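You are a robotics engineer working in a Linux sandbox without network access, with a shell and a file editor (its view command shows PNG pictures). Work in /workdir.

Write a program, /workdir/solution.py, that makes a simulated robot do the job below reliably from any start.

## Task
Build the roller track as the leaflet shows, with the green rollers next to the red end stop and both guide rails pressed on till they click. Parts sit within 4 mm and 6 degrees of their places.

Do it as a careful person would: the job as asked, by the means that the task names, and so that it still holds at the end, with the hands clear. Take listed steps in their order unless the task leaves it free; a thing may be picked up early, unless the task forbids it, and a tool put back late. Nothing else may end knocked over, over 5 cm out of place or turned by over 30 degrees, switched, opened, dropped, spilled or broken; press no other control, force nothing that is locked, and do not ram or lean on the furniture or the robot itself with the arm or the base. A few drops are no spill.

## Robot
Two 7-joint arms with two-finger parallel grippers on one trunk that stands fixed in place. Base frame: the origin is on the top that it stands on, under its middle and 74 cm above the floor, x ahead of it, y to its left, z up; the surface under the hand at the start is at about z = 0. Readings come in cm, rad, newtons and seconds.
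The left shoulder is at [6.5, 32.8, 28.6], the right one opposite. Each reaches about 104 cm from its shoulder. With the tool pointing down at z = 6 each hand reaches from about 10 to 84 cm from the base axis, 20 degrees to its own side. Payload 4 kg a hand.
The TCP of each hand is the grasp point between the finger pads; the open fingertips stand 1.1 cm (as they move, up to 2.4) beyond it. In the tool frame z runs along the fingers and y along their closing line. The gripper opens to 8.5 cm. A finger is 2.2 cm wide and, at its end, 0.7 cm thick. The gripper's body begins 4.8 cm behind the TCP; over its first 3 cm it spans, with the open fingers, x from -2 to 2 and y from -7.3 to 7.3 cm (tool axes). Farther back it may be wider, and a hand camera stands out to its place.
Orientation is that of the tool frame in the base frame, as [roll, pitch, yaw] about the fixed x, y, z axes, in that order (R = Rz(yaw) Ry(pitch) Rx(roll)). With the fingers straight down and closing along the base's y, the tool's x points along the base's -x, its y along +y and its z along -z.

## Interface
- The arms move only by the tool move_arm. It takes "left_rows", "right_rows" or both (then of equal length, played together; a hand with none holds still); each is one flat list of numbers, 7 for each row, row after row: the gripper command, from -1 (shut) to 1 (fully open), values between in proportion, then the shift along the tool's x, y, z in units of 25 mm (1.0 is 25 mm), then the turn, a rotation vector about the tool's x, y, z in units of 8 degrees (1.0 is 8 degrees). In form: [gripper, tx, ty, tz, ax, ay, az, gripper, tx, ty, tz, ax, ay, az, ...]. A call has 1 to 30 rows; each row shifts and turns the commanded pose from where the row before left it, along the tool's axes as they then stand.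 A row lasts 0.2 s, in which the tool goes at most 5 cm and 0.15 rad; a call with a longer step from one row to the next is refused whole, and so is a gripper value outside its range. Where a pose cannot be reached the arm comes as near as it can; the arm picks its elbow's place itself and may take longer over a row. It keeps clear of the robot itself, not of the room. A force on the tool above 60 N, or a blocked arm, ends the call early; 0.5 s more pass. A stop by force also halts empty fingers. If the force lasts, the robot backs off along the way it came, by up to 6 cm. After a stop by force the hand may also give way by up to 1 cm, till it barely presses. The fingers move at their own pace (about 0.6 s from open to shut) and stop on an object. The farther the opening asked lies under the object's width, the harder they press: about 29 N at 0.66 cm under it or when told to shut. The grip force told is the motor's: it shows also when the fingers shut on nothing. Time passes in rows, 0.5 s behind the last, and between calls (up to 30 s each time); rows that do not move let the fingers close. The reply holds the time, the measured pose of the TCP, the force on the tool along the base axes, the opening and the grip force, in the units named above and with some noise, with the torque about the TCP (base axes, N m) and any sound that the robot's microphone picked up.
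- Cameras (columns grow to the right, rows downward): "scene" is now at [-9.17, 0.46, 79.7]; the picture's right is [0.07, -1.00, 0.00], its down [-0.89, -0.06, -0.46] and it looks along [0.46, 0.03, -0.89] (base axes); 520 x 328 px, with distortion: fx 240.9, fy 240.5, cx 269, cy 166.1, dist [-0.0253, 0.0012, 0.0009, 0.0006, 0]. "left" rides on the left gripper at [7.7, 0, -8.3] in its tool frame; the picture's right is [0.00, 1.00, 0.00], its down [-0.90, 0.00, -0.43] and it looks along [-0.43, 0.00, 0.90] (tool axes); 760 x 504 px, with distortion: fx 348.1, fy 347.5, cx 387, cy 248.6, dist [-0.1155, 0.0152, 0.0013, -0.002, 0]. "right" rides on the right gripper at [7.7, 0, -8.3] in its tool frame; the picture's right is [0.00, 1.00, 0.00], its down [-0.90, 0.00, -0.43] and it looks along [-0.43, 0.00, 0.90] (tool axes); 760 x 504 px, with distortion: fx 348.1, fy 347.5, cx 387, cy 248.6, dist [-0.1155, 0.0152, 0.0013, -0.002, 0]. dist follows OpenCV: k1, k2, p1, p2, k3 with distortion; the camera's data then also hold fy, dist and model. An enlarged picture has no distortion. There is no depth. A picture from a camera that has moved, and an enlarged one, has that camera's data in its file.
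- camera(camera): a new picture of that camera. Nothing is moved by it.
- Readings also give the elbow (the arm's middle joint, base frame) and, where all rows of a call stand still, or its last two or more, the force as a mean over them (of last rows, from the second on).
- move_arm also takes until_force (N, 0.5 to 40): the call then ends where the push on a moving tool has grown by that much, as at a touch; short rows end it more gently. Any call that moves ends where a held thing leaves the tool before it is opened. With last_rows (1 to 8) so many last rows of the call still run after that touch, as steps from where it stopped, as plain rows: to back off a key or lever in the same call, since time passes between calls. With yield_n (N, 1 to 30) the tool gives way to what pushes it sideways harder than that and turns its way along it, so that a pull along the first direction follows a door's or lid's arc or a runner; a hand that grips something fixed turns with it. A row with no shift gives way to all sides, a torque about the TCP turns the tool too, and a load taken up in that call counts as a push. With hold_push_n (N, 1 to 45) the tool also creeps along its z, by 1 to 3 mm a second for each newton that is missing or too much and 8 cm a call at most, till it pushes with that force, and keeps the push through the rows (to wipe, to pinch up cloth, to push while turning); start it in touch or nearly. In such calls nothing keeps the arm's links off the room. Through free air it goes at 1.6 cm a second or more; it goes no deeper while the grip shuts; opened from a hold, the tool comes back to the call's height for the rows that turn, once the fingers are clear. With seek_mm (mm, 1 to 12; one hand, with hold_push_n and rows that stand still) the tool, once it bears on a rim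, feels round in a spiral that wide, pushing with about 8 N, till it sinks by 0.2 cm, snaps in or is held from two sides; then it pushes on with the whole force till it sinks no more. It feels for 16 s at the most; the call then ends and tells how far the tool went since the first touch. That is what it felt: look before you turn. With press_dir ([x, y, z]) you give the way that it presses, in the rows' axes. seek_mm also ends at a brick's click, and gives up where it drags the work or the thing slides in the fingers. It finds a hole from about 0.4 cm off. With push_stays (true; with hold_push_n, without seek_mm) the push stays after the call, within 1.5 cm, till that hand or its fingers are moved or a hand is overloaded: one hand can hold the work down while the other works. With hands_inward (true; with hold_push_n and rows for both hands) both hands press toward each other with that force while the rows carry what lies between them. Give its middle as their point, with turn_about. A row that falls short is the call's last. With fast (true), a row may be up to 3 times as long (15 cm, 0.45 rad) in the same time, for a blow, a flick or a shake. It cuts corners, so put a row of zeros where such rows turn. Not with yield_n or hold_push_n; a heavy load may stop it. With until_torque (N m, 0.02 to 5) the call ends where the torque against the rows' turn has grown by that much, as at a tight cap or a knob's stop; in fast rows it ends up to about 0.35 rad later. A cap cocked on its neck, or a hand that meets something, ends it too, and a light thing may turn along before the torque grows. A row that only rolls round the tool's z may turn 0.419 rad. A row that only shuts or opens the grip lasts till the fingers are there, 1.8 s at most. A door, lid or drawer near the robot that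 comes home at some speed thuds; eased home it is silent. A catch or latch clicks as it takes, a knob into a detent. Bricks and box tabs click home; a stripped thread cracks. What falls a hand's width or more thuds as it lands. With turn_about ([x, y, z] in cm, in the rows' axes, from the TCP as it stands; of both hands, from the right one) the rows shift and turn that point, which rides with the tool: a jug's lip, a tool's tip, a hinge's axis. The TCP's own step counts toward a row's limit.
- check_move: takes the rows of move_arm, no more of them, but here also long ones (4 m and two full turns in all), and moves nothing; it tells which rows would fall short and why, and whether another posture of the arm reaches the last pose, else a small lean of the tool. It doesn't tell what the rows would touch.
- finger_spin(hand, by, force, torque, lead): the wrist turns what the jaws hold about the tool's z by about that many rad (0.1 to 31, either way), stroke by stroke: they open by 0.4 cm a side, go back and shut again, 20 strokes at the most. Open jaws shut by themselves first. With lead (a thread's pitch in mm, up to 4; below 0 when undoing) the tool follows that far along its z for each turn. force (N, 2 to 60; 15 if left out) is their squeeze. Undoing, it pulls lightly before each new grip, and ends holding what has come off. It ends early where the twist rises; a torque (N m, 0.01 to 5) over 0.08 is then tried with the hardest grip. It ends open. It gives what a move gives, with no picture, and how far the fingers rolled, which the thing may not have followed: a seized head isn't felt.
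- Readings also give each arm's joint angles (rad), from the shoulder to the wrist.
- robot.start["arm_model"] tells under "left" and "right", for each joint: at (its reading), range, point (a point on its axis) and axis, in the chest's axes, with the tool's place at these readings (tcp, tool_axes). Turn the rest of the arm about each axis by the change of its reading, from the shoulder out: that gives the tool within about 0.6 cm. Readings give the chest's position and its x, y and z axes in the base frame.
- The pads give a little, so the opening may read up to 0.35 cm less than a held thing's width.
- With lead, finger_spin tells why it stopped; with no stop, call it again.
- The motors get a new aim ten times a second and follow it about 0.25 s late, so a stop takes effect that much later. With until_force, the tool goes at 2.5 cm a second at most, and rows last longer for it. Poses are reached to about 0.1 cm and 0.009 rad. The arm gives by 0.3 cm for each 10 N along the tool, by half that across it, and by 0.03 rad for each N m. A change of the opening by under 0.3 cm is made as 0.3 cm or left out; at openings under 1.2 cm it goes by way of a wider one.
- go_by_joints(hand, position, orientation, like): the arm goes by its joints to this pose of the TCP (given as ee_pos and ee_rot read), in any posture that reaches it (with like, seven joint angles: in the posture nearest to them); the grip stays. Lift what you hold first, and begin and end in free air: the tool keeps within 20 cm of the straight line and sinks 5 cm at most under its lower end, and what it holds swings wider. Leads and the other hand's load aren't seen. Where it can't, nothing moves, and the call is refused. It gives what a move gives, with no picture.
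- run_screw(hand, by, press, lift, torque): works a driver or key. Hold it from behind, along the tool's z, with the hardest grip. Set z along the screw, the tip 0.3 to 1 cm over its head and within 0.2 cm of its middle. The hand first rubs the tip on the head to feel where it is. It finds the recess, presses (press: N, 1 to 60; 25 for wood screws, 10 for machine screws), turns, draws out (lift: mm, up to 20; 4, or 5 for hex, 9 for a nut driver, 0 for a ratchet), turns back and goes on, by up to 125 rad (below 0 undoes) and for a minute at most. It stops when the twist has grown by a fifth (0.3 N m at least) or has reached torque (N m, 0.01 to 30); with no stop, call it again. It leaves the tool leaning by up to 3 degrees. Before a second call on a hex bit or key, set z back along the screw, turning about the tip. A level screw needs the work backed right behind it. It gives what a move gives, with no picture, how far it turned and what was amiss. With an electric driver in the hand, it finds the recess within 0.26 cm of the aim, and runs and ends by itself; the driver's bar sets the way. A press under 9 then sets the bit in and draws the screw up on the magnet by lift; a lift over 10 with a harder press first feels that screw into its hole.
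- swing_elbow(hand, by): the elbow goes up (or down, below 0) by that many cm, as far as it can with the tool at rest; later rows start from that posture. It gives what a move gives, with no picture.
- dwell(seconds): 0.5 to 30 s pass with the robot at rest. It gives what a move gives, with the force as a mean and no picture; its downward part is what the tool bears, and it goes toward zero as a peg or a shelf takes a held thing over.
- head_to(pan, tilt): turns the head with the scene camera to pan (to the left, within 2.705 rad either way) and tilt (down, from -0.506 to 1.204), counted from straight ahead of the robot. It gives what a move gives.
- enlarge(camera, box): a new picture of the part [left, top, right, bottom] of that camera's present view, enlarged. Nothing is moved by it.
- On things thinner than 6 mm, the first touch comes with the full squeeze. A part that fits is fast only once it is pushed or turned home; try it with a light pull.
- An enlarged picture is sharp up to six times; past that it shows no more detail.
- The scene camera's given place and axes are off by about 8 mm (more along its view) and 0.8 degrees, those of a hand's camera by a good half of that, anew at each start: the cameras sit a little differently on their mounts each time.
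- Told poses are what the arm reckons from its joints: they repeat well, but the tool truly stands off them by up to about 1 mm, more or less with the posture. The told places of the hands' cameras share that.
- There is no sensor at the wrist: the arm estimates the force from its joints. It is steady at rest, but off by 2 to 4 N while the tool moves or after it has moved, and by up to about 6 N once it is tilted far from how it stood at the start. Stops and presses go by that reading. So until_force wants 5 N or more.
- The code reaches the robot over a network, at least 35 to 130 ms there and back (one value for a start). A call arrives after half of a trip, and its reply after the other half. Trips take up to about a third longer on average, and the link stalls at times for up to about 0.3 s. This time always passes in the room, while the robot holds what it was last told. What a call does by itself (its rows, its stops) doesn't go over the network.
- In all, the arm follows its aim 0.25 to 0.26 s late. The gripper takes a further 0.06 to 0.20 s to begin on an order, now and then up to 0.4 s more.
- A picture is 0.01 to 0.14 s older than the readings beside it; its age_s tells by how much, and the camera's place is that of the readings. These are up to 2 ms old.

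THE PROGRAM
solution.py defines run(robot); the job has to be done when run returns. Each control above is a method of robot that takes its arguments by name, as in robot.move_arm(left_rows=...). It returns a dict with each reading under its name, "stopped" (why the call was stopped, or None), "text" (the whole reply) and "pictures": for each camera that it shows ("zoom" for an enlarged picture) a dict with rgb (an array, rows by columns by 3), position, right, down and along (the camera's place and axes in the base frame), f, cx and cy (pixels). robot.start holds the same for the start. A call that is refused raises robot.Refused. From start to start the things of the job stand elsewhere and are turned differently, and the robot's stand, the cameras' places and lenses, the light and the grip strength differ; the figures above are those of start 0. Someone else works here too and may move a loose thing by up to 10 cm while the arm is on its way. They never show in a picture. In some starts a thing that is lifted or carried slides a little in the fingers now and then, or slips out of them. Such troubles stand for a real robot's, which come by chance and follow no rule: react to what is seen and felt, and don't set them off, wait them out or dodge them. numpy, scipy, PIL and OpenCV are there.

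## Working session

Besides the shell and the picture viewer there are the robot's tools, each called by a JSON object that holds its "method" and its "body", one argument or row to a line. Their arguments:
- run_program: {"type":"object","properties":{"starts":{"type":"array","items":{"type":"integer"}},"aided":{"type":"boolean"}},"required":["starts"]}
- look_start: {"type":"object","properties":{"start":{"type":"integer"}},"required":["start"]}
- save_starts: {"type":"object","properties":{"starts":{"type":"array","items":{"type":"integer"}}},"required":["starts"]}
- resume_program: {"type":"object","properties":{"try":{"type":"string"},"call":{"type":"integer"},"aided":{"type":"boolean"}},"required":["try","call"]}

Start 0 reads:
time: 0.0
left_ee_pos: [36.28, 28.27, 35.11]
left_ee_rot: [3.141, 0.0, 3.141]
left_contact_force: [0.0, 0.0, 0.0]
left_moment: [0.0, 0.0, 0.0]
left_opening: 8.52
left_grip_force: 0.0
left_joint angles: [2.049, -0.611, 1.162, 1.754, 0.555, 1.646, 2.222]
left_elbow: [17.71, 53.59, 63.39]
right_ee_pos: [37.65, 0.84, 37.14]
right_ee_rot: [-3.141, 0.0, 3.14]
right_contact_force: [0.0, 0.0, 0.0]
right_moment: [0.0, 0.0, 0.0]
right_opening: 8.52
right_grip_force: 0.1
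right_joint angles: [0.843, 0.36, 0.04, 1.206, -0.014, 1.576, 2.335]
right_elbow: [16.31, -22.3, 67.98]
chest position: [-0.01, -0.01, 28.57]
chest axes: [[1.0, -0.0004, 0.0], [0.0004, 1.0, 0.0], [0.0, 0.0, 1.0]]
head pan, tilt: [0.066, 1.093]
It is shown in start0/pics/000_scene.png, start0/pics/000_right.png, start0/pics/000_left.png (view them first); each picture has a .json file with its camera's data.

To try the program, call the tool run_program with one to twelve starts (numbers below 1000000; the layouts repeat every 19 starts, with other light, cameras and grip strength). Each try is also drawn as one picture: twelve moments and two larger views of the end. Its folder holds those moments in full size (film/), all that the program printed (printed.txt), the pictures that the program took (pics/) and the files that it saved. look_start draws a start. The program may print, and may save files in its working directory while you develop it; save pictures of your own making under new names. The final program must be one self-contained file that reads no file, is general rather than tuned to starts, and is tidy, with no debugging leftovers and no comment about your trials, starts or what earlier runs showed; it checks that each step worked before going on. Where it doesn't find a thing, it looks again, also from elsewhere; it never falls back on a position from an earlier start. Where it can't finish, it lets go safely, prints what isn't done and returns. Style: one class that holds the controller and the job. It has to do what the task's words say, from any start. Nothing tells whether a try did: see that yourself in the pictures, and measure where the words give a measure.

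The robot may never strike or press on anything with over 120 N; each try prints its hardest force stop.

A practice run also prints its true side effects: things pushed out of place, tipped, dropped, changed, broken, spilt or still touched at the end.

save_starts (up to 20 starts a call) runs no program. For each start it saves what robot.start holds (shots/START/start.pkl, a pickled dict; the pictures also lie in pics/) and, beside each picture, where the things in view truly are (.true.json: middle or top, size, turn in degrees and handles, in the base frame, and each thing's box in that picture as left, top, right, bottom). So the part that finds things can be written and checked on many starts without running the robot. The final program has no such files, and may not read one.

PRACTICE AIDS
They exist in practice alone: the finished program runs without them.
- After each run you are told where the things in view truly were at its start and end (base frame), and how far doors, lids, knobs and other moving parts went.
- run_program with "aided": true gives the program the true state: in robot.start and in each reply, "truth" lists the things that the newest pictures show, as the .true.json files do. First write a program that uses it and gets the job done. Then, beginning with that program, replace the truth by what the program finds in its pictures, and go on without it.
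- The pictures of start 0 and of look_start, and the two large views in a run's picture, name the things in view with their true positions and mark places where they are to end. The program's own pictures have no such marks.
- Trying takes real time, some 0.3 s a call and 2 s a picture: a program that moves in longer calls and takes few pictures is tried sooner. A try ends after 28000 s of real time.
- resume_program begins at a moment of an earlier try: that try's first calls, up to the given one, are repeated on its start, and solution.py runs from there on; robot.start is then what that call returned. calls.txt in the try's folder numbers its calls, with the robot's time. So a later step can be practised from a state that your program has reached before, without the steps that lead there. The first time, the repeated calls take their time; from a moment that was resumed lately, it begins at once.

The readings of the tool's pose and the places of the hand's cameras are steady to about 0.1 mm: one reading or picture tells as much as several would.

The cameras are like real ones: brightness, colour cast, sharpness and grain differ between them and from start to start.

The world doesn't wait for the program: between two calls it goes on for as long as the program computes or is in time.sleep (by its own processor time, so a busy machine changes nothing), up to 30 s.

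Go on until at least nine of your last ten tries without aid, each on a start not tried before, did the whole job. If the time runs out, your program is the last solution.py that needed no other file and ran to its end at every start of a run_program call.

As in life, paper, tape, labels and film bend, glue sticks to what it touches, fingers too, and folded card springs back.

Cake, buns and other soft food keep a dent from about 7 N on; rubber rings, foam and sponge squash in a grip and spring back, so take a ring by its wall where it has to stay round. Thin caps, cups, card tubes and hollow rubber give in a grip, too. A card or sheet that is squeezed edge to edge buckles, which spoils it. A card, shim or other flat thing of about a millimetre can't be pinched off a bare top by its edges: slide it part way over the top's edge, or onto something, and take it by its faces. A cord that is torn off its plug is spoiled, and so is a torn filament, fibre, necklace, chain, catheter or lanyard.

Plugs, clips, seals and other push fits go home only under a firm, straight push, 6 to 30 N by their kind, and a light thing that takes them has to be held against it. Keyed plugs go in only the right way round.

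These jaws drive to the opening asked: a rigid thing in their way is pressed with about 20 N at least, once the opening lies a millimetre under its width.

```bash
cd /workdir; ls -laR . | head -50; cat start0/pics/*.json; nproc; python3 -V
```

```text
.:
total 16
drwxr-xr-x  4 agent agent 4096 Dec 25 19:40 .
drwxr-xr-x 22 root  root  4096 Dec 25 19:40 ..
drwxr-xr-x  2 agent agent 4096 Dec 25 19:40 pics
drwxr-xr-x  3 agent agent 4096 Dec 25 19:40 start0

./pics:
total 8
drwxr-xr-x 2 agent agent 4096 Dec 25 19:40 .
drwxr-xr-x 4 agent agent 4096 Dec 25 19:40 ..

./start0:
total 12
drwxr-xr-x 3 agent agent 4096 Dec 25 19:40 .
drwxr-xr-x 4 agent agent 4096 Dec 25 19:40 ..
drwxr-xr-x 2 agent agent 4096 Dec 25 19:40 pics

./start0/pics:
total 1296
drwxr-xr-x 2 agent agent   4096 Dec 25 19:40 .
drwxr-xr-x 3 agent agent   4096 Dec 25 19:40 ..
-rw-r--r-- 1 agent agent    268 Jan  1  1970 000_left.json
-rw-r--r-- 1 agent agent 548694 Jan  1  1970 000_left.png
-rw-r--r-- 1 agent agent    271 Jan  1  1970 000_right.json
-rw-r--r-- 1 agent agent 473559 Jan  1  1970 000_right.png
-rw-r--r-- 1 agent agent    267 Jan  1  1970 000_scene.json
-rw-r--r-- 1 agent agent 278611 Jan  1  1970 000_scene.png
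{"position": [28.62, 28.23, 43.38], "right": [0.0, 1.0, -0.0009], "down": [0.9031, 0.0004, 0.4296], "along": [0.4296, -0.0009, -0.9031], "f": 348.1, "cx": 387.0, "cy": 248.6, "fy": 347.5, "dist": [-0.1155, 0.0152, 0.0013, -0.002, 0], "model": "radial", "age_s": 0.113}{"position": [29.89, 0.82, 45.43], "right": [0.0017, 1.0, -0.0001], "down": [0.9029, -0.0015, 0.4299], "along": [0.4299, -0.0009, -0.9029], "f": 348.1, "cx": 387.0, "cy": 248.6, "fy": 347.5, "dist": [-0.1155, 0.0152, 0.0013, -0.002, 0], "model": "radial", "age_s": 0.107}{"position": [-9.17, 0.46, 79.7], "right": [0.0655, -0.9979, 0.0], "down": [-0.886, -0.0581, -0.46], "along": [0.459, 0.0301, -0.8879], "f": 240.9, "cx": 269.0, "cy": 166.1, "fy": 240.5, "dist": [-0.0253, 0.0012, 0.0009, 0.0006, 0], "model": "radial", "age_s": 0.111}2
Python 3.13.15
```

View /workdir/start0/pics/000_scene.png

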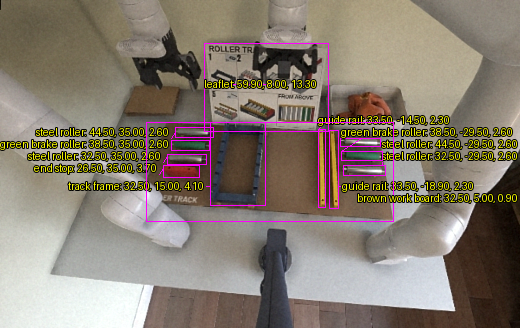

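View /workdir/start0/pics/000_right.png

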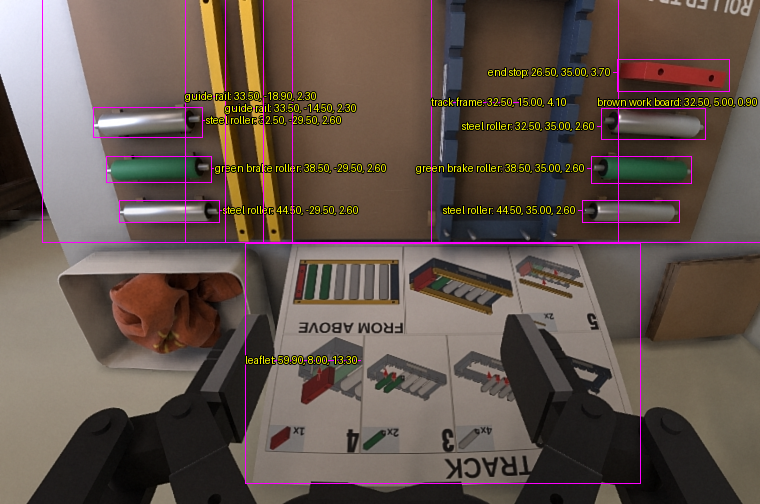

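View /workdir/start0/pics/000_left.png

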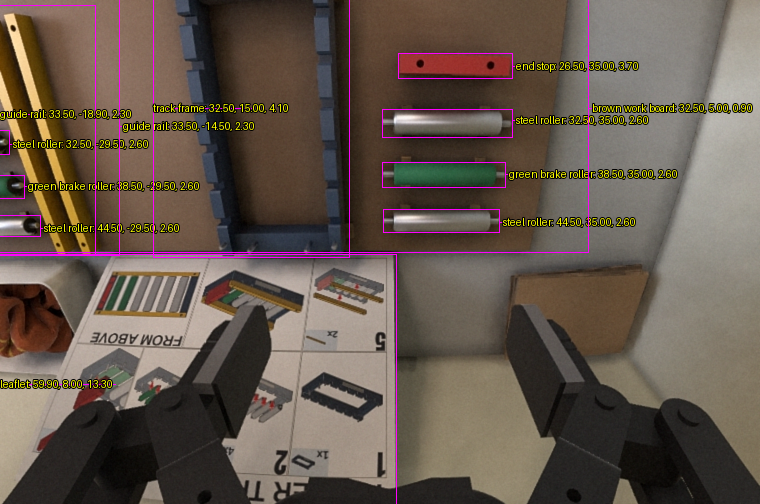

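{"method": "save_starts", "body": {
  "starts": [0,1,2,3,4,5,6,7,8,9,10,11,12,13,14,15,16,17,18]
}}

```text
shots/0: start.pkl, pics/000_scene.true.json, pics/000_right.true.json, pics/000_left.true.json
shots/1: start.pkl, pics/000_scene.true.json, pics/000_right.true.json, pics/000_left.true.json
shots/2: start.pkl, pics/000_scene.true.json, pics/000_right.true.json, pics/000_left.true.json
shots/3: start.pkl, pics/000_scene.true.json, pics/000_right.true.json, pics/000_left.true.json
shots/4: start.pkl, pics/000_scene.true.json, pics/000_right.true.json, pics/000_left.true.json
shots/5: start.pkl, pics/000_scene.true.json, pics/000_right.true.json, pics/000_left.true.json
shots/6: start.pkl, pics/000_scene.true.json, pics/000_right.true.json, pics/000_left.true.json
shots/7: start.pkl, pics/000_scene.true.json, pics/000_right.true.json, pics/000_left.true.json
shots/8: start.pkl, pics/000_scene.true.json, pics/000_right.true.json, pics/000_left.true.json
shots/9: start.pkl, pics/000_scene.true.json, pics/000_right.true.json, pics/000_left.true.json
shots/10: start.pkl, pics/000_scene.true.json, pics/000_right.true.json, pics/000_left.true.json
shots/11: start.pkl, pics/000_scene.true.json, pics/000_right.true.json, pics/000_left.true.json
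shots/12: start.pkl, pics/000_scene.true.json, pics/000_right.true.json, pics/000_left.true.json
shots/13: start.pkl, pics/000_scene.true.json, pics/000_right.true.json, pics/000_left.true.json
shots/14: start.pkl, pics/000_scene.true.json, pics/000_right.true.json, pics/000_left.true.json
shots/15: start.pkl, pics/000_scene.true.json, pics/000_right.true.json, pics/000_left.true.json
shots/16: start.pkl, pics/000_scene.true.json, pics/000_right.true.json, pics/000_left.true.json
shots/17: start.pkl, pics/000_scene.true.json, pics/000_right.true.json, pics/000_left.true.json
shots/18: start.pkl, pics/000_scene.true.json, pics/000_right.true.json, pics/000_left.true.json
```

```bash
cd /workdir; ls shots/0 shots/0/pics; cat shots/0/pics/000_scene.true.json; python3 -c "
import pickle
d=pickle.load(open('shots/0/start.pkl','rb'))
for k,v in d.items():
    if k=='pictures':
        for c,p in v.items(): print(c,{a:(b if a!='rgb' else b.shape) for a,b in p.items()})
    else: print(k,v)
"
```

```text
shots/0:
pics
start.pkl

shots/0/pics:
000_left.json
000_left.png
000_left.true.json
000_right.json
000_right.png
000_right.true.json
000_scene.json
000_scene.png
000_scene.true.json
{"time_s": 0.0, "things": [{"name": "steel roller", "centre": [32.5, 35.0, 2.6], "size": [2.7, 14.8, 2.7], "yaw": 0.0, "tilt": 0, "foot_top_z": [1.2, 3.9], "box": [167, 154, 206, 164]}, {"name": "steel roller", "centre": [44.5, 35.0, 2.6], "size": [2.7, 14.8, 2.7], "yaw": 0.0, "tilt": 0, "foot_top_z": [1.2, 3.9], "box": [175, 127, 213, 137]}, {"name": "steel roller", "centre": [32.5, -29.5, 2.6], "size": [2.7, 14.8, 2.7], "yaw": 0.0, "tilt": 0, "foot_top_z": [1.2, 3.9], "box": [343, 165, 385, 175]}, {"name": "steel roller", "centre": [44.5, -29.5, 2.6], "size": [2.7, 14.8, 2.7], "yaw": 0.0, "tilt":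 0, "foot_top_z": [1.2, 3.9], "box": [340, 138, 380, 146]}, {"name": "green brake roller", "centre": [38.5, 35.0, 2.6], "size": [2.7, 14.8, 2.7], "yaw": 0.0, "tilt": 0, "foot_top_z": [1.2, 3.9], "box": [171, 140, 209, 150]}, {"name": "green brake roller", "centre": [38.5, -29.5, 2.6], "size": [2.7, 14.8, 2.7], "yaw": 0.0, "tilt": 0, "foot_top_z": [1.2, 3.9], "box": [341, 151, 382, 160]}, {"name": "end stop", "centre": [26.5, 35.0, 3.7], "size": [1.8, 11.0, 5.0], "yaw": 0.0, "tilt": 0, "foot_top_z": [1.2, 6.2], "box": [163, 165, 199, 177]}, {"name": "guide rail", "centre": [33.5, -14.5, 2.3], "size": [30.6, 1.4, 2.2], "yaw": 0.0, "tilt": 0, "foot_top_z": [1.2, 3.4], "box": [318, 129, 325, 207]}, {"name": "guide rail", "centre": [33.5, -18.9, 2.3], "size": [30.6, 1.4, 2.2], "yaw": 0.0, "tilt": 0, "foot_top_z": [1.2, 3.4], "box": [329, 130, 338, 208]}, {"name": "track frame", "centre": [32.5, 15.0, 4.1], "size": [31.0, 15.2, 5.7], "yaw": 0.0, "tilt": 0, "foot_top_z": [1.2, 6.9], "box": [210, 122, 265, 205]}, {"name": "leaflet", "centre": [59.9, 8.0, 13.3], "size": [42.0, 19.3, 26.5], "yaw": -90.0, "tilt": 0, "foot_top_z": [0.0, 26.5], "box": [204, 43, 328, 131]}, {"name": "brown work board", "centre": [32.5, 5.0, 0.9], "size": [86.0, 34.0, 1.8], "yaw": -90.0, "tilt": 0, "foot_top_z": [0.0, 1.8], "box": [146, 122, 393, 221]}]}stopped None
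text time: 0.0
left_ee_pos: [36.28, 28.27, 35.11]
left_ee_rot: [3.141, 0.0, 3.141]
left_contact_force: [0.0, 0.0, 0.0]
left_moment: [0.0, 0.0, 0.0]
left_opening: 8.52
left_grip_force: 0.0
left_joint angles: [2.049, -0.611, 1.162, 1.754, 0.555, 1.646, 2.222]
left_elbow: [17.71, 53.59, 63.39]
right_ee_pos: [37.65, 0.84, 37.14]
right_ee_rot: [-3.141, 0.0, 3.14]
right_contact_force: [0.0, 0.0, 0.0]
right_moment: [0.0, 0.0, 0.0]
right_opening: 8.52
right_grip_force: 0.1
right_joint angles: [0.843, 0.36, 0.04, 1.206, -0.014, 1.576, 2.335]
right_elbow: [16.31, -22.3, 67.98]
chest position: [-0.01, -0.01, 28.57]
chest axes: [[1.0, -0.0004, 0.0], [0.0004, 1.0, 0.0], [0.0, 0.0, 1.0]]
head pan, tilt: [0.066, 1.093]
time 0.0
left_ee_pos [36.28, 28.27, 35.11]
left_ee_rot [3.141, 0.0, 3.141]
left_contact_force [0.0, 0.0, 0.0]
left_moment [0.0, 0.0, 0.0]
left_opening 8.52
left_grip_force 0.0
left_joint angles [2.049, -0.611, 1.162, 1.754, 0.555, 1.646, 2.222]
left_elbow [17.71, 53.59, 63.39]
right_ee_pos [37.65, 0.84, 37.14]
right_ee_rot [-3.141, 0.0, 3.14]
right_contact_force [0.0, 0.0, 0.0]
right_moment [0.0, 0.0, 0.0]
right_opening 8.52
right_grip_force 0.1
right_joint angles [0.843, 0.36, 0.04, 1.206, -0.014, 1.576, 2.335]
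right_elbow [16.31, -22.3, 67.98]
chest position [-0.01, -0.01, 28.57]
chest axes [[1.0, -0.0004, 0.0], [0.0004, 1.0, 0.0], [0.0, 0.0, 1.0]]
head pan, tilt [0.066, 1.093]
scene {'position': array([-9.17,  0.46, 79.7 ]), 'right': array([ 0.0655, -0.9979,  0.    ]), 'down': array([-0.886 , -0.0581, -0.46  ]), 'along': array([ 0.459 ,  0.0301, -0.8879]), 'f': 240.9, 'cx': 269.0, 'cy': 166.1, 'fy': 240.5, 'dist': array([-0.0253,  0.0012,  0.0009,  0.0006,  0.    ]), 'model': 'radial', 'age_s': 0.111, 'rgb': (328, 520, 3)}
right {'position': array([29.89,  0.82, 45.43]), 'right': array([ 1.7e-03,  1.0e+00, -1.0e-04]), 'down': array([ 0.9029, -0.0015,  0.4299]), 'along': array([ 4.299e-01, -9.000e-04, -9.029e-01]), 'f': 348.1, 'cx': 387.0, 'cy': 248.6, 'fy': 347.5, 'dist': array([-0.1155,  0.0152,  0.0013, -0.002 ,  0.    ]), 'model': 'radial', 'age_s': 0.107, 'rgb': (504, 760, 3)}
left {'position': array([28.62, 28.23, 43.38]), 'right': array([ 0.e+00,  1.e+00, -9.e-04]), 'down': array([9.031e-01, 4.000e-04, 4.296e-01]), 'along': array([ 4.296e-01, -9.000e-04, -9.031e-01]), 'f': 348.1, 'cx': 387.0, 'cy': 248.6, 'fy': 347.5, 'dist': array([-0.1155,  0.0152,  0.0013, -0.002 ,  0.    ]), 'model': 'radial', 'age_s': 0.113, 'rgb': (504, 760, 3)}
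arm_model {'left': {'at': [2.04989, -0.61052, 1.16187, 1.75388, 0.55554, 1.64532, 2.2225], 'range': [[-3.05433, 3.05433], [-2.19911, 2.19911], [-3.05433, 3.05433], [0.03491, 2.53073], [-3.05433, 3.05433], [-2.04204, 2.04204], [-3.05433, 3.05433]], 'point': [[6.0, 33.0, -12.83], [6.48, 32.75, 0.0], [12.6, 43.16, 17.24], [17.72, 53.56, 34.81], [29.88, 36.72, 36.71], [36.27, 28.32, 37.51], [36.26, 28.3, 20.76]], 'axis': [[0.0, 0.0, -1.0], [0.8874, -0.461, 0.0], [0.2643, 0.5088, 0.8193], [0.6995, 0.4838, -0.526], [0.6048, -0.7928, 0.075], [0.7951, 0.6065, -0.0001], [0.0003, -0.0005, -1.0]], 'slides': [False, False, False, False, False, False, False], 'tcp': [36.27, 28.29, 6.56], 'tool_axes': [[-1.0, 0.0, -0.0003], [0.0, 1.0, -0.0005], [0.0003, -0.0005, -1.0]]}, 'right': {'at': [0.8423, 0.36024, 0.04067, 1.20585, -0.01431, 1.57516, 2.33595], 'range': [[-3.05433, 3.05433], [-2.19911, 2.19911], [-3.05433, 3.05433], [0.03491, 2.53073], [-3.05433, 3.05433], [-2.04204, 2.04204], [-3.05433, 3.05433]], 'point': [[6.0, -33.0, -12.83], [6.4, -33.36, 0.0], [11.81, -28.25, 19.69], [16.29, -22.27, 39.37], [30.29, -6.82, 39.47], [37.62, 0.83, 39.52], [37.62, 0.84, 22.77]], 'axis': [[0.0, 0.0, 1.0], [-0.7462, 0.6658, 0.0], [-0.2346, -0.263, -0.9358], [-0.7203, 0.6935, -0.0143], [-0.6936, -0.7204, -0.005], [-0.7204, 0.6936, -0.0001], [-0.0004, -0.0004, 1.0]], 'slides': [False, False, False, False, False, False, False], 'tcp': [37.62, 0.85, 8.57], 'tool_axes': [[-1.0, 0.0012, -0.0004], [0.0012, 1.0, 0.0004], [0.0004, 0.0004, -1.0]]}}
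```

```bash
cd /workdir; python3 -c "
from PIL import Image
ims=[Image.open(f'shots/{i}/pics/000_scene.png') for i in range(19)]
W,H=ims[0].size
for n,sel in enumerate([range(0,9),range(9,19)]):
    sel=list(sel)
    m=Image.new('RGB',(W*3,H*((len(sel)+2)//3)))
    for j,i in enumerate(sel): m.paste(ims[i],((j%3)*W,(j//3)*H))
    m.save(f'/tmp/m{n}.png')
"
```

```text
(no output)
```

View /tmp/m0.png

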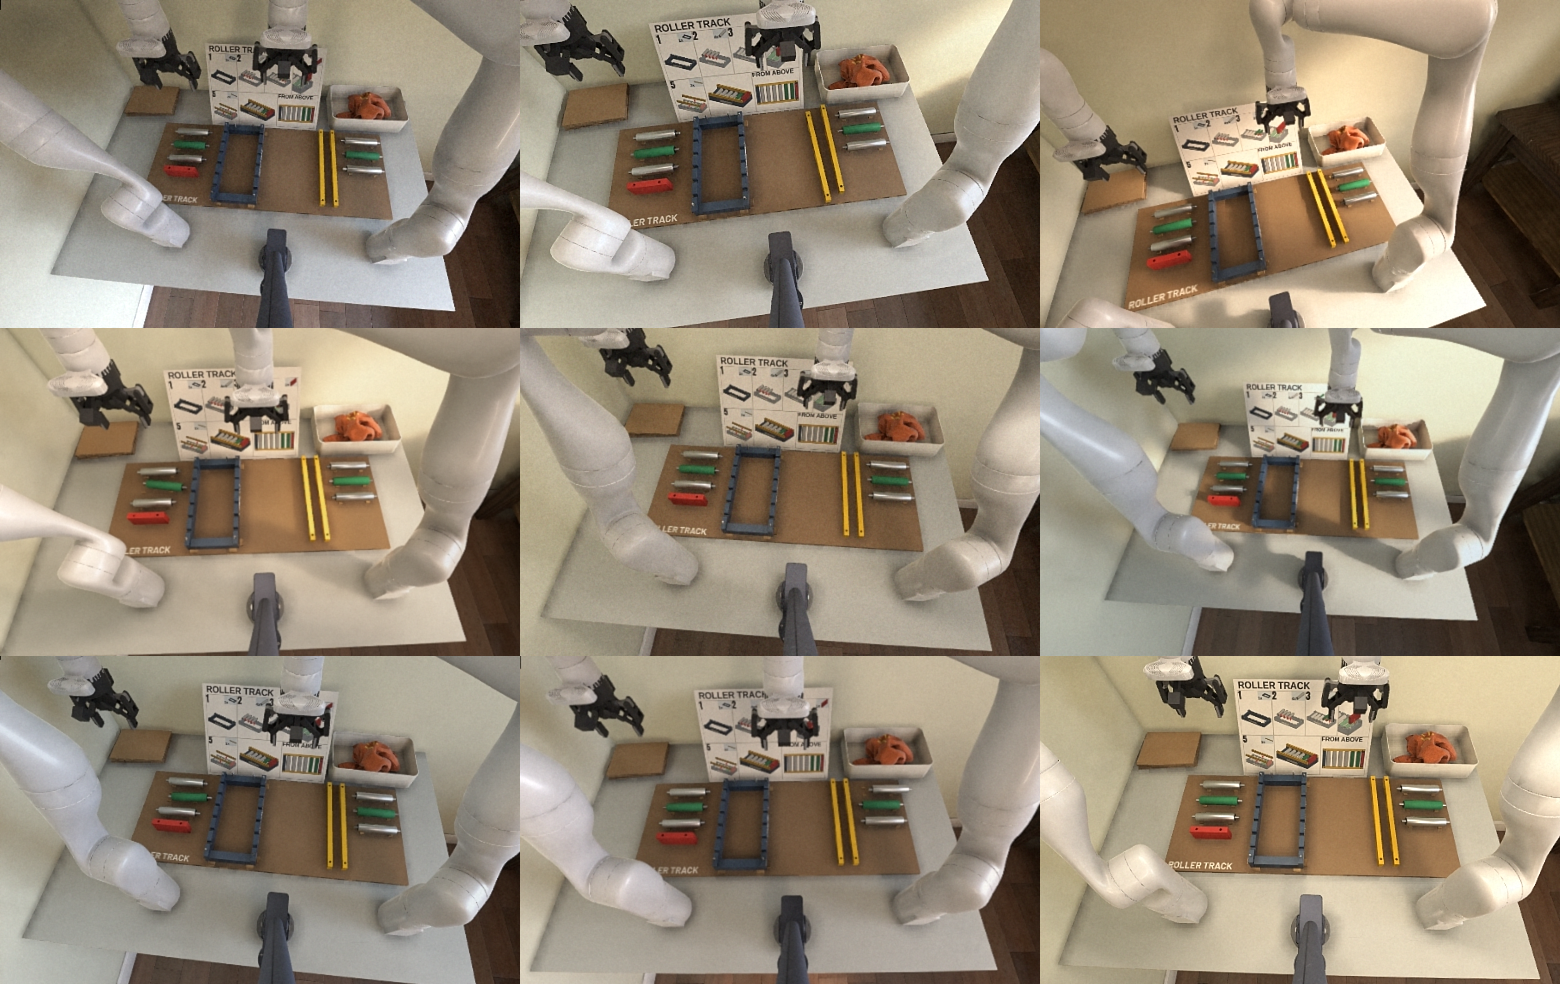

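View /tmp/m1.png

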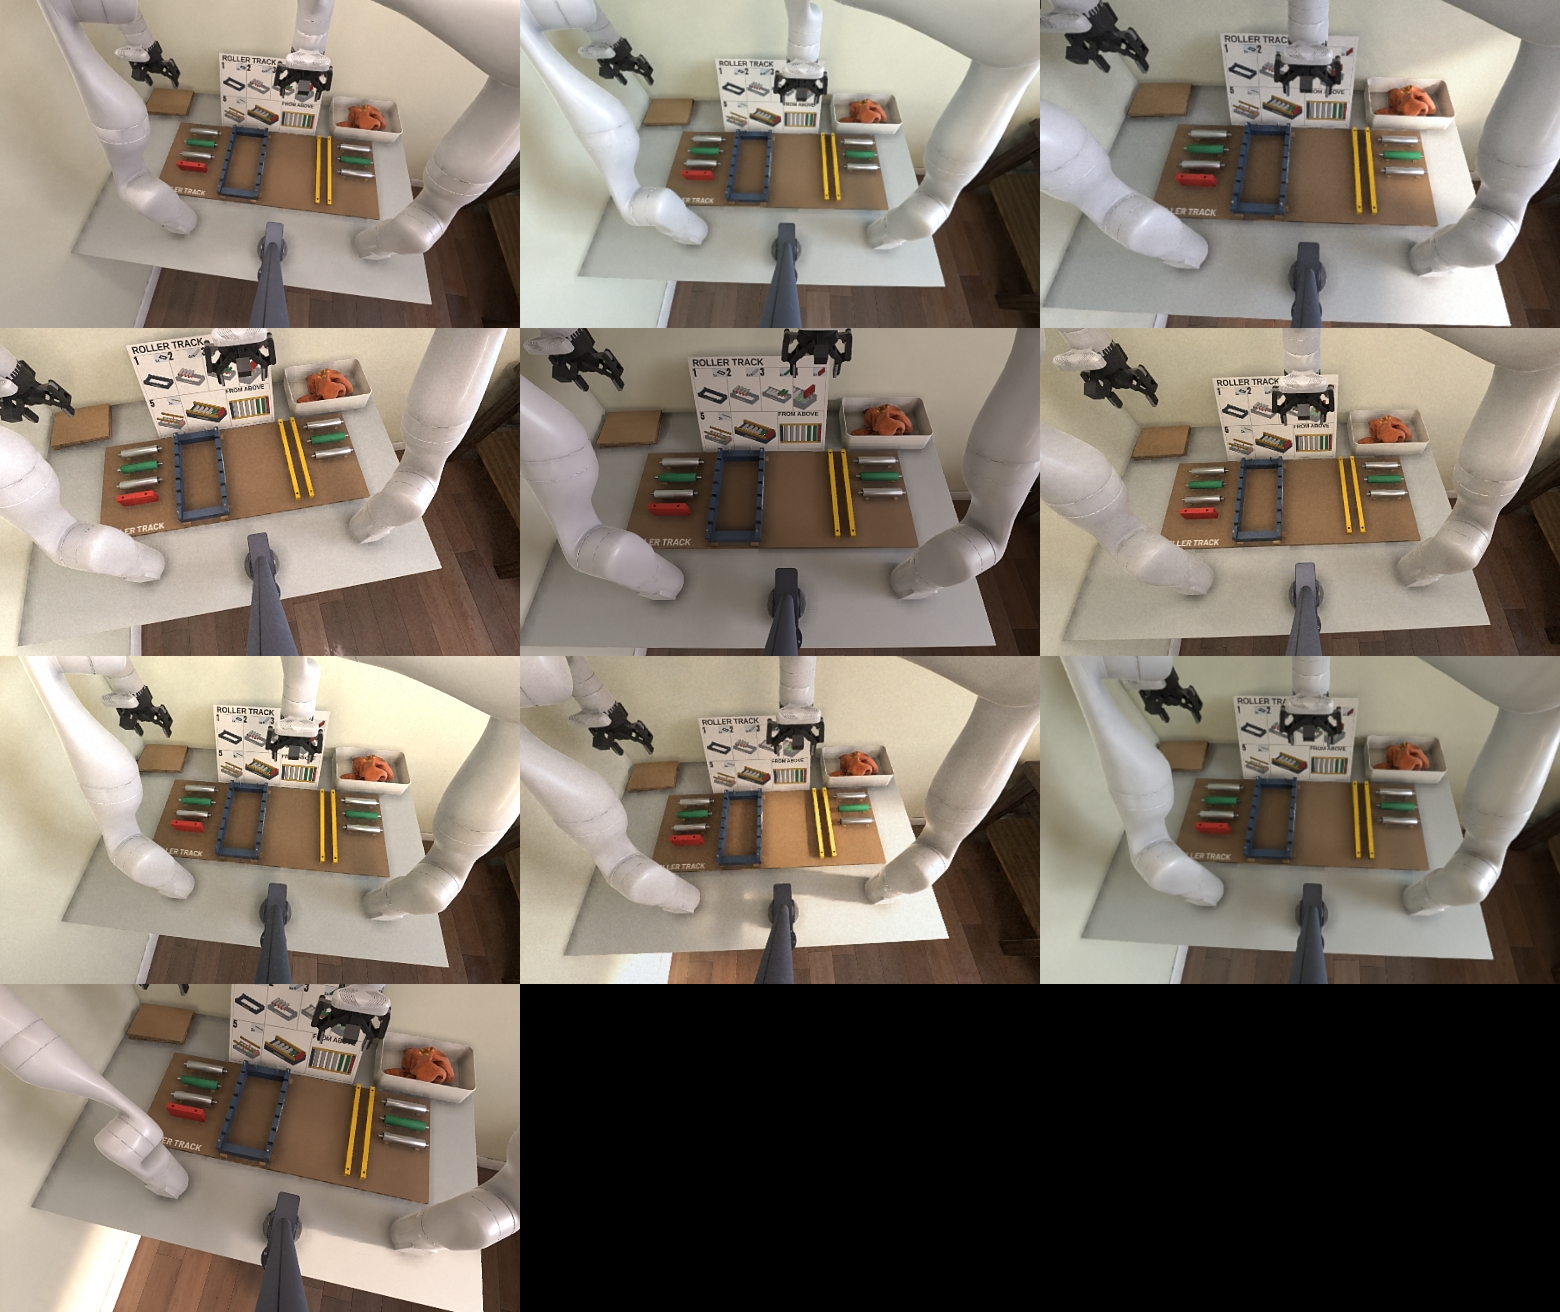

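```bash
cd /workdir; python3 -c "
import json,pickle
for i in range(19):
    d=pickle.load(open(f'shots/{i}/start.pkl','rb'))
    print('==',i,d['left_ee_pos'],d['right_ee_pos'],d['text'].split('\n')[-1], d['left_ee_rot'])
    th={}
    for c in ['scene','left','right']:
        for t in json.load(open(f'shots/{i}/pics/000_{c}.true.json'))['things']:
            th[(t['name'],tuple(t['centre']))]=t
    s=''
    for k,t in sorted(th.items()):
        s+=f\"{t['name'][:7]}{t['centre']}y{t['yaw']} \" + (str(t['size']) if t['name'] in ('track frame','end stop','guide rail','brown work board') else '')+'; '
    print(s)
"
```

```text
== 0 [36.28, 28.27, 35.11] [37.65, 0.84, 37.14] head pan, tilt: [0.066, 1.093] [3.141, 0.0, 3.141]
brown w[32.5, 5.0, 0.9]y-90.0 [86.0, 34.0, 1.8]; end sto[26.5, 35.0, 3.7]y0.0 [1.8, 11.0, 5.0]; green b[38.5, -29.5, 2.6]y0.0 ; green b[38.5, 35.0, 2.6]y0.0 ; guide r[33.5, -18.9, 2.3]y0.0 [30.6, 1.4, 2.2]; guide r[33.5, -14.5, 2.3]y0.0 [30.6, 1.4, 2.2]; leaflet[59.9, 8.0, 13.3]y-90.0 ; steel r[32.5, -29.5, 2.6]y0.0 ; steel r[32.5, 35.0, 2.6]y0.0 ; steel r[44.5, -29.5, 2.6]y0.0 ; steel r[44.5, 35.0, 2.6]y0.0 ; track f[32.5, 15.0, 4.1]y0.0 [31.0, 15.2, 5.7]; 
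== 1 [41.77, 34.78, 32.81] [37.26, -5.13, 34.76] head pan, tilt: [-0.12, 1.117] [3.141, 0.0, -3.141]
brown w[32.5, 5.0, 0.9]y-90.0 [86.0, 34.0, 1.8]; bundle [60.6, 57.0, 1.4]y-87.0 ; end sto[26.5, 35.0, 3.7]y0.0 [1.8, 11.0, 5.0]; green b[38.5, -29.5, 2.6]y0.0 ; green b[38.5, 35.0, 2.6]y0.0 ; guide r[31.4, -14.1, 2.3]y-178.0 [30.6, 1.4, 2.2]; guide r[33.5, -18.9, 2.3]y0.0 [30.6, 1.4, 2.2]; leaflet[59.9, 8.0, 13.3]y-90.0 ; steel r[32.5, -29.5, 2.6]y0.0 ; steel r[32.5, 35.0, 2.6]y0.0 ; steel r[44.5, -29.5, 2.6]y0.0 ; steel r[44.5, 35.0, 2.6]y0.0 ; track f[32.5, 15.0, 4.1]y0.0 [31.0, 15.2, 5.7]; 
== 2 [43.0, 33.26, 27.52] [44.68, -10.9, 31.96] head pan, tilt: [-0.279, 0.906] [-3.141, 0.0, 3.142]Traceback (most recent call last):
  File "<string>", line 12, in <module>
    s+=f"{t['name'][:7]}{t['centre']}y{t['yaw']} " + (str(t['size']) if t['name'] in ('track frame','end stop','guide rail','brown work board') else '')+'; '
                                       ~^^^^^^^
KeyError: 'yaw'
```

```bash
cd /workdir; python3 -c "
import json,pickle
for i in range(19):
    d=pickle.load(open(f'shots/{i}/start.pkl','rb'))
    print('==',i,d['left_ee_pos'],d['right_ee_pos'],d['text'].split('\n')[-1][16:], d['pictures']['left']['f'],d['pictures']['scene']['f'])
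    th={}
    for c in ['scene','left','right']:
        for t in json.load(open(f'shots/{i}/pics/000_{c}.true.json'))['things']:
            th[(t['name'],tuple(t.get('centre',[0])))]=t
    s=''
    for k,t in sorted(th.items()):
        if t['name'][:5] in ('leafl','bundl'): continue
        s+=f\"{t['name'][:2]}{t.get('centre',t)[:2]}{t.get('yaw')} \" .replace(', ',',')
    print(s)
"
```

```text
== 0 [36.28, 28.27, 35.11] [37.65, 0.84, 37.14] [0.066, 1.093] 348.1 240.9
br[32.5,5.0]-90.0 en[26.5,35.0]0.0 gr[38.5,-29.5]0.0 gr[38.5,35.0]0.0 gu[33.5,-18.9]0.0 gu[33.5,-14.5]0.0 st[32.5,-29.5]0.0 st[32.5,35.0]0.0 st[44.5,-29.5]0.0 st[44.5,35.0]0.0 tr[32.5,15.0]0.0 
== 1 [41.77, 34.78, 32.81] [37.26, -5.13, 34.76] [-0.12, 1.117] 348.1 284.4
br[32.5,5.0]-90.0 en[26.5,35.0]0.0 gr[38.5,-29.5]0.0 gr[38.5,35.0]0.0 gu[31.4,-14.1]-178.0 gu[33.5,-18.9]0.0 st[32.5,-29.5]0.0 st[32.5,35.0]0.0 st[44.5,-29.5]0.0 st[44.5,35.0]0.0 tr[32.5,15.0]0.0 
== 2 [43.0, 33.26, 27.52] [44.68, -10.9, 31.96] [-0.279, 0.906] 348.1 251.8
br[32.5,0.0]-90.0 en[26.5,30.0]0.0 gr[38.5,-34.5]0.0 gr[38.5,30.0]0.0 gu[33.5,-23.9]0.0 gu[33.5,-19.5]0.0 or[60.0,-40.0]None st[32.5,-34.5]0.0 st[32.5,30.0]0.0 st[44.5,-34.5]0.0 st[44.5,30.0]0.0 tr[32.5,10.0]0.0 wh[60.2,-39.3]-90.0 
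== 3 [35.24, 29.55, 35.85] [37.62, 0.6, 30.05] [-0.03, 1.068] 348.1 278.5
br[32.5,5.0]-90.0 en[26.5,35.0]0.0 gr[38.5,-29.5]0.0 gr[38.8,32.2]-9.0 gu[33.5,-18.9]0.0 gu[33.5,-14.5]0.0 st[32.5,-29.5]0.0 st[32.5,35.0]0.0 st[44.5,-29.5]0.0 st[44.5,35.0]0.0 tr[32.5,15.0]0.0 
== 4 [44.68, 39.91, 33.4] [45.72, -4.86, 27.32] [0.063, 1.096] 348.1 270.0
br[32.5,5.0]-90.0 en[26.5,35.0]0.0 gr[38.5,-29.5]0.0 gr[38.5,35.0]0.0 gu[33.5,-18.9]0.0 gu[33.5,-14.5]0.0 or[59.7,-34.7]None st[32.5,-29.5]0.0 st[32.5,35.0]0.0 st[44.5,-29.5]0.0 st[44.5,35.0]0.0 tr[32.5,15.0]0.0 wh[59.9,-34.0]-90.0 
== 5 [45.25, 43.19, 34.66] [45.63, -5.73, 26.44] [0.051, 1.093] 348.1 218.8
br[32.5,5.0]-90.0 en[26.5,35.0]0.0 gr[38.5,-29.5]0.0 gr[38.5,35.0]0.0 gu[33.5,-18.9]0.0 gu[33.5,-14.5]0.0 or[60.1,-34.3]None st[32.5,-29.5]0.0 st[32.5,35.0]0.0 st[44.5,-29.5]0.0 st[44.5,35.0]0.0 tr[32.5,15.0]0.0 wh[60.2,-33.5]-89.0 
== 6 [42.42, 46.12, 29.74] [37.63, -0.49, 32.53] [0.084, 1.087] 348.1 274.7
br[32.5,5.0]-90.0 en[26.5,35.0]0.0 gr[38.5,-29.5]0.0 gr[38.5,32.4]3.0 gu[33.5,-18.9]0.0 gu[33.5,-14.5]0.0 st[32.5,-29.5]0.0 st[32.5,35.0]0.0 st[44.5,-29.5]0.0 st[44.5,35.0]0.0 tr[32.5,15.0]0.0 
== 7 [44.15, 42.64, 30.34] [37.66, 1.13, 31.45] [-0.01, 1.072] 348.1 270.8
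br[32.5,5.0]-90.0 en[26.5,35.0]0.0 gr[38.5,-29.5]0.0 gr[38.5,35.0]0.0 gu[33.5,-18.9]0.0 gu[33.5,-14.5]0.0 st[32.5,-29.5]0.0 st[32.5,35.0]0.0 st[44.5,35.0]0.0 st[44.6,-33.7]180.0 tr[32.5,15.0]0.0 
== 8 [46.57, 28.07, 30.86] [45.12, -8.73, 31.43] [0.024, 1.073] 348.1 286.8
br[32.5,0.0]-90.0 en[26.5,30.0]0.0 gr[38.5,-34.5]0.0 gr[38.5,30.0]0.0 gu[33.5,-23.9]0.0 gu[33.5,-19.5]0.0 or[59.7,-39.8]None st[32.5,-34.5]0.0 st[32.5,30.0]0.0 st[44.5,-34.5]0.0 st[44.5,30.0]0.0 tr[32.5,10.0]0.0 wh[59.9,-39.0]-90.0 
== 9 [45.52, 43.86, 27.54] [37.52, -2.61, 35.7] [0.138, 1.084] 348.1 219.3
br[32.5,5.0]-90.0 en[26.5,35.0]0.0 gr[38.5,-29.5]0.0 gr[38.5,35.0]0.0 gu[33.5,-18.9]0.0 gu[33.5,-14.5]0.0 st[32.5,-29.5]0.0 st[32.5,35.0]0.0 st[44.5,-29.5]0.0 st[44.5,35.0]0.0 tr[32.5,15.0]0.0 
== 10 [49.15, 51.96, 29.27] [37.52, -2.93, 33.32] [0.021, 1.084] 348.1 220.4
br[32.5,5.0]-90.0 en[26.5,35.0]0.0 gr[38.5,-29.5]0.0 gr[38.5,35.0]0.0 gu[33.5,-18.9]0.0 gu[33.5,-14.5]0.0 st[32.5,-29.5]0.0 st[32.5,35.0]0.0 st[44.5,-29.5]0.0 st[44.5,35.0]0.0 tr[32.5,15.0]0.0 
== 11 [39.69, 43.61, 35.56] [37.59, 1.45, 31.6] [0.049, 1.08] 348.1 271.9
br[32.5,5.0]-90.0 en[26.5,35.0]0.0 gr[38.5,-29.5]0.0 gr[38.5,35.0]0.0 gu[33.5,-18.9]0.0 gu[33.5,-14.5]0.0 st[32.5,-29.5]0.0 st[32.5,35.0]0.0 st[44.5,-29.5]0.0 st[44.5,35.0]0.0 tr[32.5,15.0]0.0 
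== 12 [42.33, 46.24, 27.37] [37.53, -2.67, 35.12] [-0.185, 1.194] 348.1 264.6
br[32.5,5.0]-90.0 en[26.5,35.0]0.0 gr[38.5,-29.5]0.0 gr[38.5,35.0]0.0 gu[33.5,-18.9]0.0 gu[33.5,-14.5]0.0 st[32.5,-29.5]0.0 st[32.5,35.0]0.0 st[44.5,-29.5]0.0 st[44.5,35.0]0.0 tr[32.5,15.0]0.0 
== 13 [48.73, 46.77, 30.65] [45.5, -6.74, 36.48] [-0.012, 1.073] 348.1 280.8
br[32.5,5.0]-90.0 en[26.5,35.0]0.0 gr[38.5,-29.5]0.0 gr[38.5,35.0]0.0 gu[33.5,-18.9]0.0 gu[33.5,-14.5]0.0 st[32.5,-29.5]0.0 st[32.5,35.0]0.0 st[44.5,-29.5]0.0 st[44.5,35.0]0.0 tr[32.5,15.0]0.0 
== 14 [42.83, 41.56, 36.46] [37.62, -0.77, 33.55] [-0.033, 1.061] 348.1 248.7
br[32.5,5.0]-90.0 en[26.5,35.0]0.0 gr[38.5,-29.5]0.0 gr[38.5,35.0]0.0 gu[33.5,-18.9]0.0 gu[33.5,-14.5]0.0 st[32.5,-29.5]0.0 st[32.5,35.0]0.0 st[44.5,-29.5]0.0 st[44.5,35.0]0.0 tr[32.5,15.0]0.0 
== 15 [46.09, 43.21, 29.37] [37.62, -0.85, 31.18] [0.115, 1.075] 348.1 230.3
br[32.5,5.0]-90.0 en[26.5,35.0]0.0 gr[38.5,-29.5]0.0 gr[38.5,35.0]0.0 gu[33.5,-18.9]0.0 gu[33.5,-14.5]0.0 st[32.5,-29.5]0.0 st[32.5,35.0]0.0 st[44.5,-29.5]0.0 st[44.5,35.0]0.0 tr[32.5,15.0]0.0 
== 16 [43.64, 42.71, 31.89] [37.29, -5.0, 35.45] [-0.042, 1.068] 348.1 224.2
br[32.5,5.0]-90.0 en[26.5,35.0]0.0 gr[38.5,-29.5]0.0 gr[38.5,35.0]0.0 gu[33.5,-18.9]0.0 gu[33.5,-14.5]0.0 st[32.5,-29.5]0.0 st[32.5,35.0]0.0 st[44.5,-29.5]0.0 st[44.5,35.0]0.0 tr[32.5,15.0]0.0 
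== 17 [47.35, 38.74, 32.16] [37.62, 1.79, 34.32] [0.03, 1.086] 348.1 250.8
br[32.5,5.0]-90.0 en[26.5,35.0]0.0 gr[38.5,-29.5]0.0 gr[38.5,35.0]0.0 gu[33.5,-18.9]0.0 gu[33.5,-14.5]0.0 st[32.5,-29.5]0.0 st[32.5,35.0]0.0 st[44.5,-29.5]0.0 st[44.5,35.0]0.0 tr[32.5,15.0]0.0 
== 18 [40.31, 36.47, 35.24] [37.38, -4.21, 31.28] [0.234, 1.159] 348.1 288.8
br[32.5,5.0]-90.0 en[26.5,35.0]0.0 gr[38.5,-29.5]0.0 gr[38.5,35.0]0.0 gu[33.5,-18.9]0.0 gu[33.5,-14.5]0.0 st[32.5,-29.5]0.0 st[32.5,35.0]0.0 st[44.5,-29.5]0.0 st[44.5,35.0]0.0 tr[32.5,15.0]0.0 
```

```bash
mkdir -p /workdir/dev && cd /workdir && cat > dev/base.py <<'EOF'
import numpy as np, pickle, json
from scipy.spatial.transform import Rotation as Rot
from PIL import Image

DOWN = np.diag([-1.0, 1.0, -1.0])
def down(yaw=0.0, pitch=0.0, roll=0.0):
    return Rot.from_euler('z', yaw, degrees=True).as_matrix() @ Rot.from_euler('y', pitch, degrees=True).as_matrix() @ Rot.from_euler('x', roll, degrees=True).as_matrix() @ DOWN

class B:
    def __init__(s, robot):
        s.r = robot; s.st = robot.start
        s.g = {h: min(1.0, s.st[h+'_opening']/4.25-1) if s.st[h+'_grip_force']<5 else -1.0 for h in ('left','right')}
        s.n = 0
    def pose(s, h):
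        return np.array(s.st[h+'_ee_pos'], float), Rot.from_euler('xyz', s.st[h+'_ee_rot']).as_matrix()
    def rows(s, h, p, R, g, step=4.0, turn=0.13, n=None):
        p0, R0 = s.pose(h)
        R = R0 if R is None else R
        rv = Rot.from_matrix(R0.T @ R).as_rotvec()
        if n is None:
            n = int(max(1, np.ceil(np.linalg.norm(p-p0)/step), np.ceil(np.linalg.norm(rv)/turn)))
        out = []; Rc = R0
        for i in range(n):
            out.append([g, *(Rc.T @ (p-p0)/n/2.5), *(rv/n/np.radians(8))])
            Rc = Rc @ Rot.from_rotvec(rv/n).as_matrix()
        return out
    def go(s, h, p, R=None, g=None, step=4.0, still=0, **kw):
        if g is not None: s.g[h] = g
        rows = s.rows(h, np.array(p, float), R, s.g[h], step) + [[s.g[h]]+[0]*6]*still
        for i in range(0, len(rows), 30):
            s.st = s.r.move_arm(**{h+'_rows': [float(v) for r in rows[i:i+30] for v in r]}, **kw)
            if s.st['stopped']: break
        s.log(h, p)
        return s.st
    def log(s, h, p=None):
        st = s.st
        print(h, 't', st['time'], 'aim', None if p is None else np.round(p,2), 'at', st[h+'_ee_pos'], st[h+'_ee_rot'], 'F', st[h+'_contact_force'], 'M', st[h+'_moment'], 'open', st[h+'_opening'], st[h+'_grip_force'], st['stopped'], list(st.get('pictures',{})), [l for l in st['text'].split('\n') if 'sound' in l.lower() or 'click' in l.lower()])
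    def grip(s, h, g):
        s.g[h] = g
        s.st = s.r.move_arm(**{h+'_rows': [g,0,0,0,0,0,0]})
        s.log(h)
    def save(s, pic, name):
        pickle.dump(pic, open(name+'.pkl','wb'))
        Image.fromarray(pic['rgb']).save(name+'.png')
    def cam(s, c, name):
        r = s.r.camera(camera=c); s.save(r['pictures'][c], name); return r['pictures'][c]
    def zoom(s, c, box, name):
        r = s.r.enlarge(camera=c, box=[int(b) for b in box]); s.save(r['pictures']['zoom'], name); return r['pictures']['zoom']
EOF
cat dev/base.py > solution.py; cat >> solution.py <<'EOF'

def run(robot):
    b = B(robot)
    r = b.go('right', [33,-22,30], down())
    print(r['text']); print(r.keys())
    b.zoom('scene', [200,38,335,135], 'leaf')
    b.zoom('scene', [204,58,270,98], 'leafa')
    b.zoom('scene', [264,58,330,98], 'leafb')
    b.zoom('scene', [204,90,270,132], 'leafc')
    b.zoom('scene', [264,90,330,132], 'leafd')
    b.zoom('scene', [190,115,290,215], 'frame')
    b.go('left', [35,8,24], down(0,-35))
    b.cam('left','l1')
    b.go('left', [30,15,24], down())
    b.cam('left','l2')
    b.go('left', [20,15,13], down())
    b.cam('left','l3')
    b.go('left', [32,15,13], down())
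    b.cam('left','l4')
    b.go('left', [44,15,13], down())
    b.cam('left','l5')
    b.go('left', [32,35,13], down())
    b.cam('left','l6')
    b.go('right', [32,-20,13], down())
    b.cam('right','r1')
    b.go('right', [20,-17,10], down())
    b.cam('right','r2')
EOF
```

```text
(no output)
```

{"method": "run_program", "body": {
  "starts": [0],
  "aided": true
}}

```text
start 0: the program ran to its end; ended at 19 s after 23 calls; force stops 0; side effects: none; picture: runs/002_start0/film.png
truly, at the start (base frame, cm): steel roller middle [32.5, 35.0, 2.6], turned 0.0 degrees; steel roller middle [44.5, 35.0, 2.6], turned 0.0 degrees; steel roller middle [32.5, -29.5, 2.6], turned 0.0 degrees; steel roller middle [44.5, -29.5, 2.6], turned 0.0 degrees; green brake roller middle [38.5, 35.0, 2.6], turned 0.0 degrees; green brake roller middle [38.5, -29.5, 2.6], turned 0.0 degrees; end stop middle [26.5, 35.0, 3.7], turned 0.0 degrees; guide rail middle [33.5, -14.5, 2.3], turned 0.0 degrees; guide rail middle [33.5, -18.9, 2.3], turned 0.0 degrees; track frame middle [32.5, 15.0, 4.1], turned 0.0 degrees; leaflet middle [59.9, 8.0, 13.3], turned -90.0 degrees; brown work board middle [32.5, 5.0, 0.9], turned -90.0 degrees
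truly, at the end (base frame, cm): steel roller middle [32.5, 35.0, 2.6], turned 0.0 degrees; steel roller middle [44.5, 35.0, 2.6], turned 0.0 degrees; steel roller middle [32.5, -29.5, 2.6], turned 0.0 degrees; steel roller middle [44.5, -29.5, 2.6], turned 0.0 degrees; green brake roller middle [38.5, 35.0, 2.6], turned 0.0 degrees; green brake roller middle [38.5, -29.5, 2.6], turned 0.0 degrees; end stop middle [26.5, 35.0, 3.7], turned 0.0 degrees; guide rail middle [33.5, -14.5, 2.3], turned 0.0 degrees; guide rail middle [33.5, -18.9, 2.3], turned 0.0 degrees; track frame middle [32.5, 15.0, 4.1], turned 0.0 degrees; brown work board middle [32.5, 5.0, 0.9], turned -90.0 degrees; bundle of card pads middle [60.6, 57.0, 1.4], turned -87.0 degrees; leaflet middle [59.9, 8.0, 13.3], turned -90.0 degrees; orange t-shirt middle [60.2, -33.3, 4.0], its own corners (two of the hem, then the upper outer ends) [[55.8, -34.0, 0.6], [60.3, -34.0, 0.5], [65.8, -40.9, 0.5], [58.6, -22.3, 0.5]], the middle of its top edge [64.8, -31.6, 0.6], 19% lying open; white clothes tub middle [60.3, -32.5, 3.8], turned -89.0 degrees
 2.2 aim [ 33 -22  30] at [32.93, -22.01, 29.95] [3.14, 0.002, 3.14] F [3.3, -1.1, 1.4] M [0.04, 0.42, 0.0] open 8.52 0.1 None [] []
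time: 2.2
left_ee_pos: [36.28, 28.27, 35.11]
left_ee_rot: [3.141, 0.0, 3.141]
left_contact_force: [0.0, 0.1, -0.5]
left_moment: [-0.06, -0.04, 0.01]
left_opening: 8.52
left_grip_force: 0.0
left_joint angles: [2.051, -0.611, 1.162, 1.754, 0.555, 1.646, 2.222]
left_elbow: [17.71, 53.59, 63.39]
right_ee_pos: [32.93, -22.01, 29.95]
right_ee_rot: [3.14, 0.002, 3.14]
right_contact_force: [3.3, -1.1, 1.4]
right_moment: [0.04, 0.42, 0.0]
right_opening: 8.52
right_grip_force: 0.1
right_joint angles: [0.531, -0.024, 0.147, 1.909, 0.002, 1.253, 2.754]
right_elbow: [5.51, -33.88, 70.59]
right joints allow a turn about the tool's z of: [5.76, -0.175]
chest position: [-0.01, -0.01, 28.57]
chest axes: [[1.0, -0.0001, 0.0], [0.0001, 1.0, 0.0], [0.0, 0.0, 1.0]]
head pan, tilt: [0.066, 1.093]
dict_keys(['stopped', 'text', 'time', 'left_ee_pos', 'left_ee_rot', 'left_contact_force', 'left_moment', 'left_opening', 'left_grip_force', 'left_joint angles', 'left_elbow', 'right_ee_pos', 'right_ee_rot', 'right_contact_force', 'right_moment', 'right_opening', 'right_grip_force', 'right_joint angles', 'right_elbow', "right joints allow a turn about the tool's z of", 'chest position', 'chest axes', 'head pan, tilt', 'truth', 'pictures'])
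left t 5.3 aim [35  8 24] at [35.01, 8.06, 23.97] [-3.141, 0.613, -3.136] F [-0.9, 1.7, 3.1] M [-0.25, 0.0, -0.21] open 8.52 0.1 None [] []
left t 7.5 aim [30 15 24] at [30.01, 14.88, 24.14] [-3.142, 0.0, 3.135] F [1.5, -1.4, 0.5] M [0.14, 0.11, -0.12] open 8.52 0.1 None [] []
left t 9.4 aim [20 15 13] at [19.97, 15.05, 12.92] [3.14, 0.0, -3.138] F [0.4, -0.3, 0.4] M [-0.08, -0.03, -0.07] open 8.52 0.1 None [] []
left t 11.1 aim [32 15 13] at [32.09, 14.99, 12.91] [-3.142, -0.007, -3.138] F [0.5, -1.1, 0.0] M [-0.16, -0.08, 0.02] open 8.52 0.1 None [] []
left t 12.8 aim [44 15 13] at [43.97, 14.96, 13.1] [3.141, -0.003, 3.138] F [-0.7, 0.2, -0.8] M [-0.22, -0.25, -0.01] open 8.52 0.1 None [] []
left t 15.1 aim [32 35 13] at [31.99, 34.99, 12.91] [-3.135, 0.009, 3.138] F [-0.3, -1.1, -0.2] M [0.04, -0.26, -0.24] open 8.52 0.1 None [] []
right t 17.2 aim [ 32 -20  13] at [32.05, -20.0, 13.05] [-3.14, -0.002, 3.14] F [2.2, -1.3, 1.9] M [-0.01, 0.25, 0.12] open 8.52 0.0 None [] []
right t 19.0 aim [ 20 -17  10] at [19.92, -17.06, 9.93] [3.141, 0.005, -3.139] F [2.7, -0.8, -0.4] M [-0.01, 0.43, 0.14] open 8.52 0.1 None [] []
```

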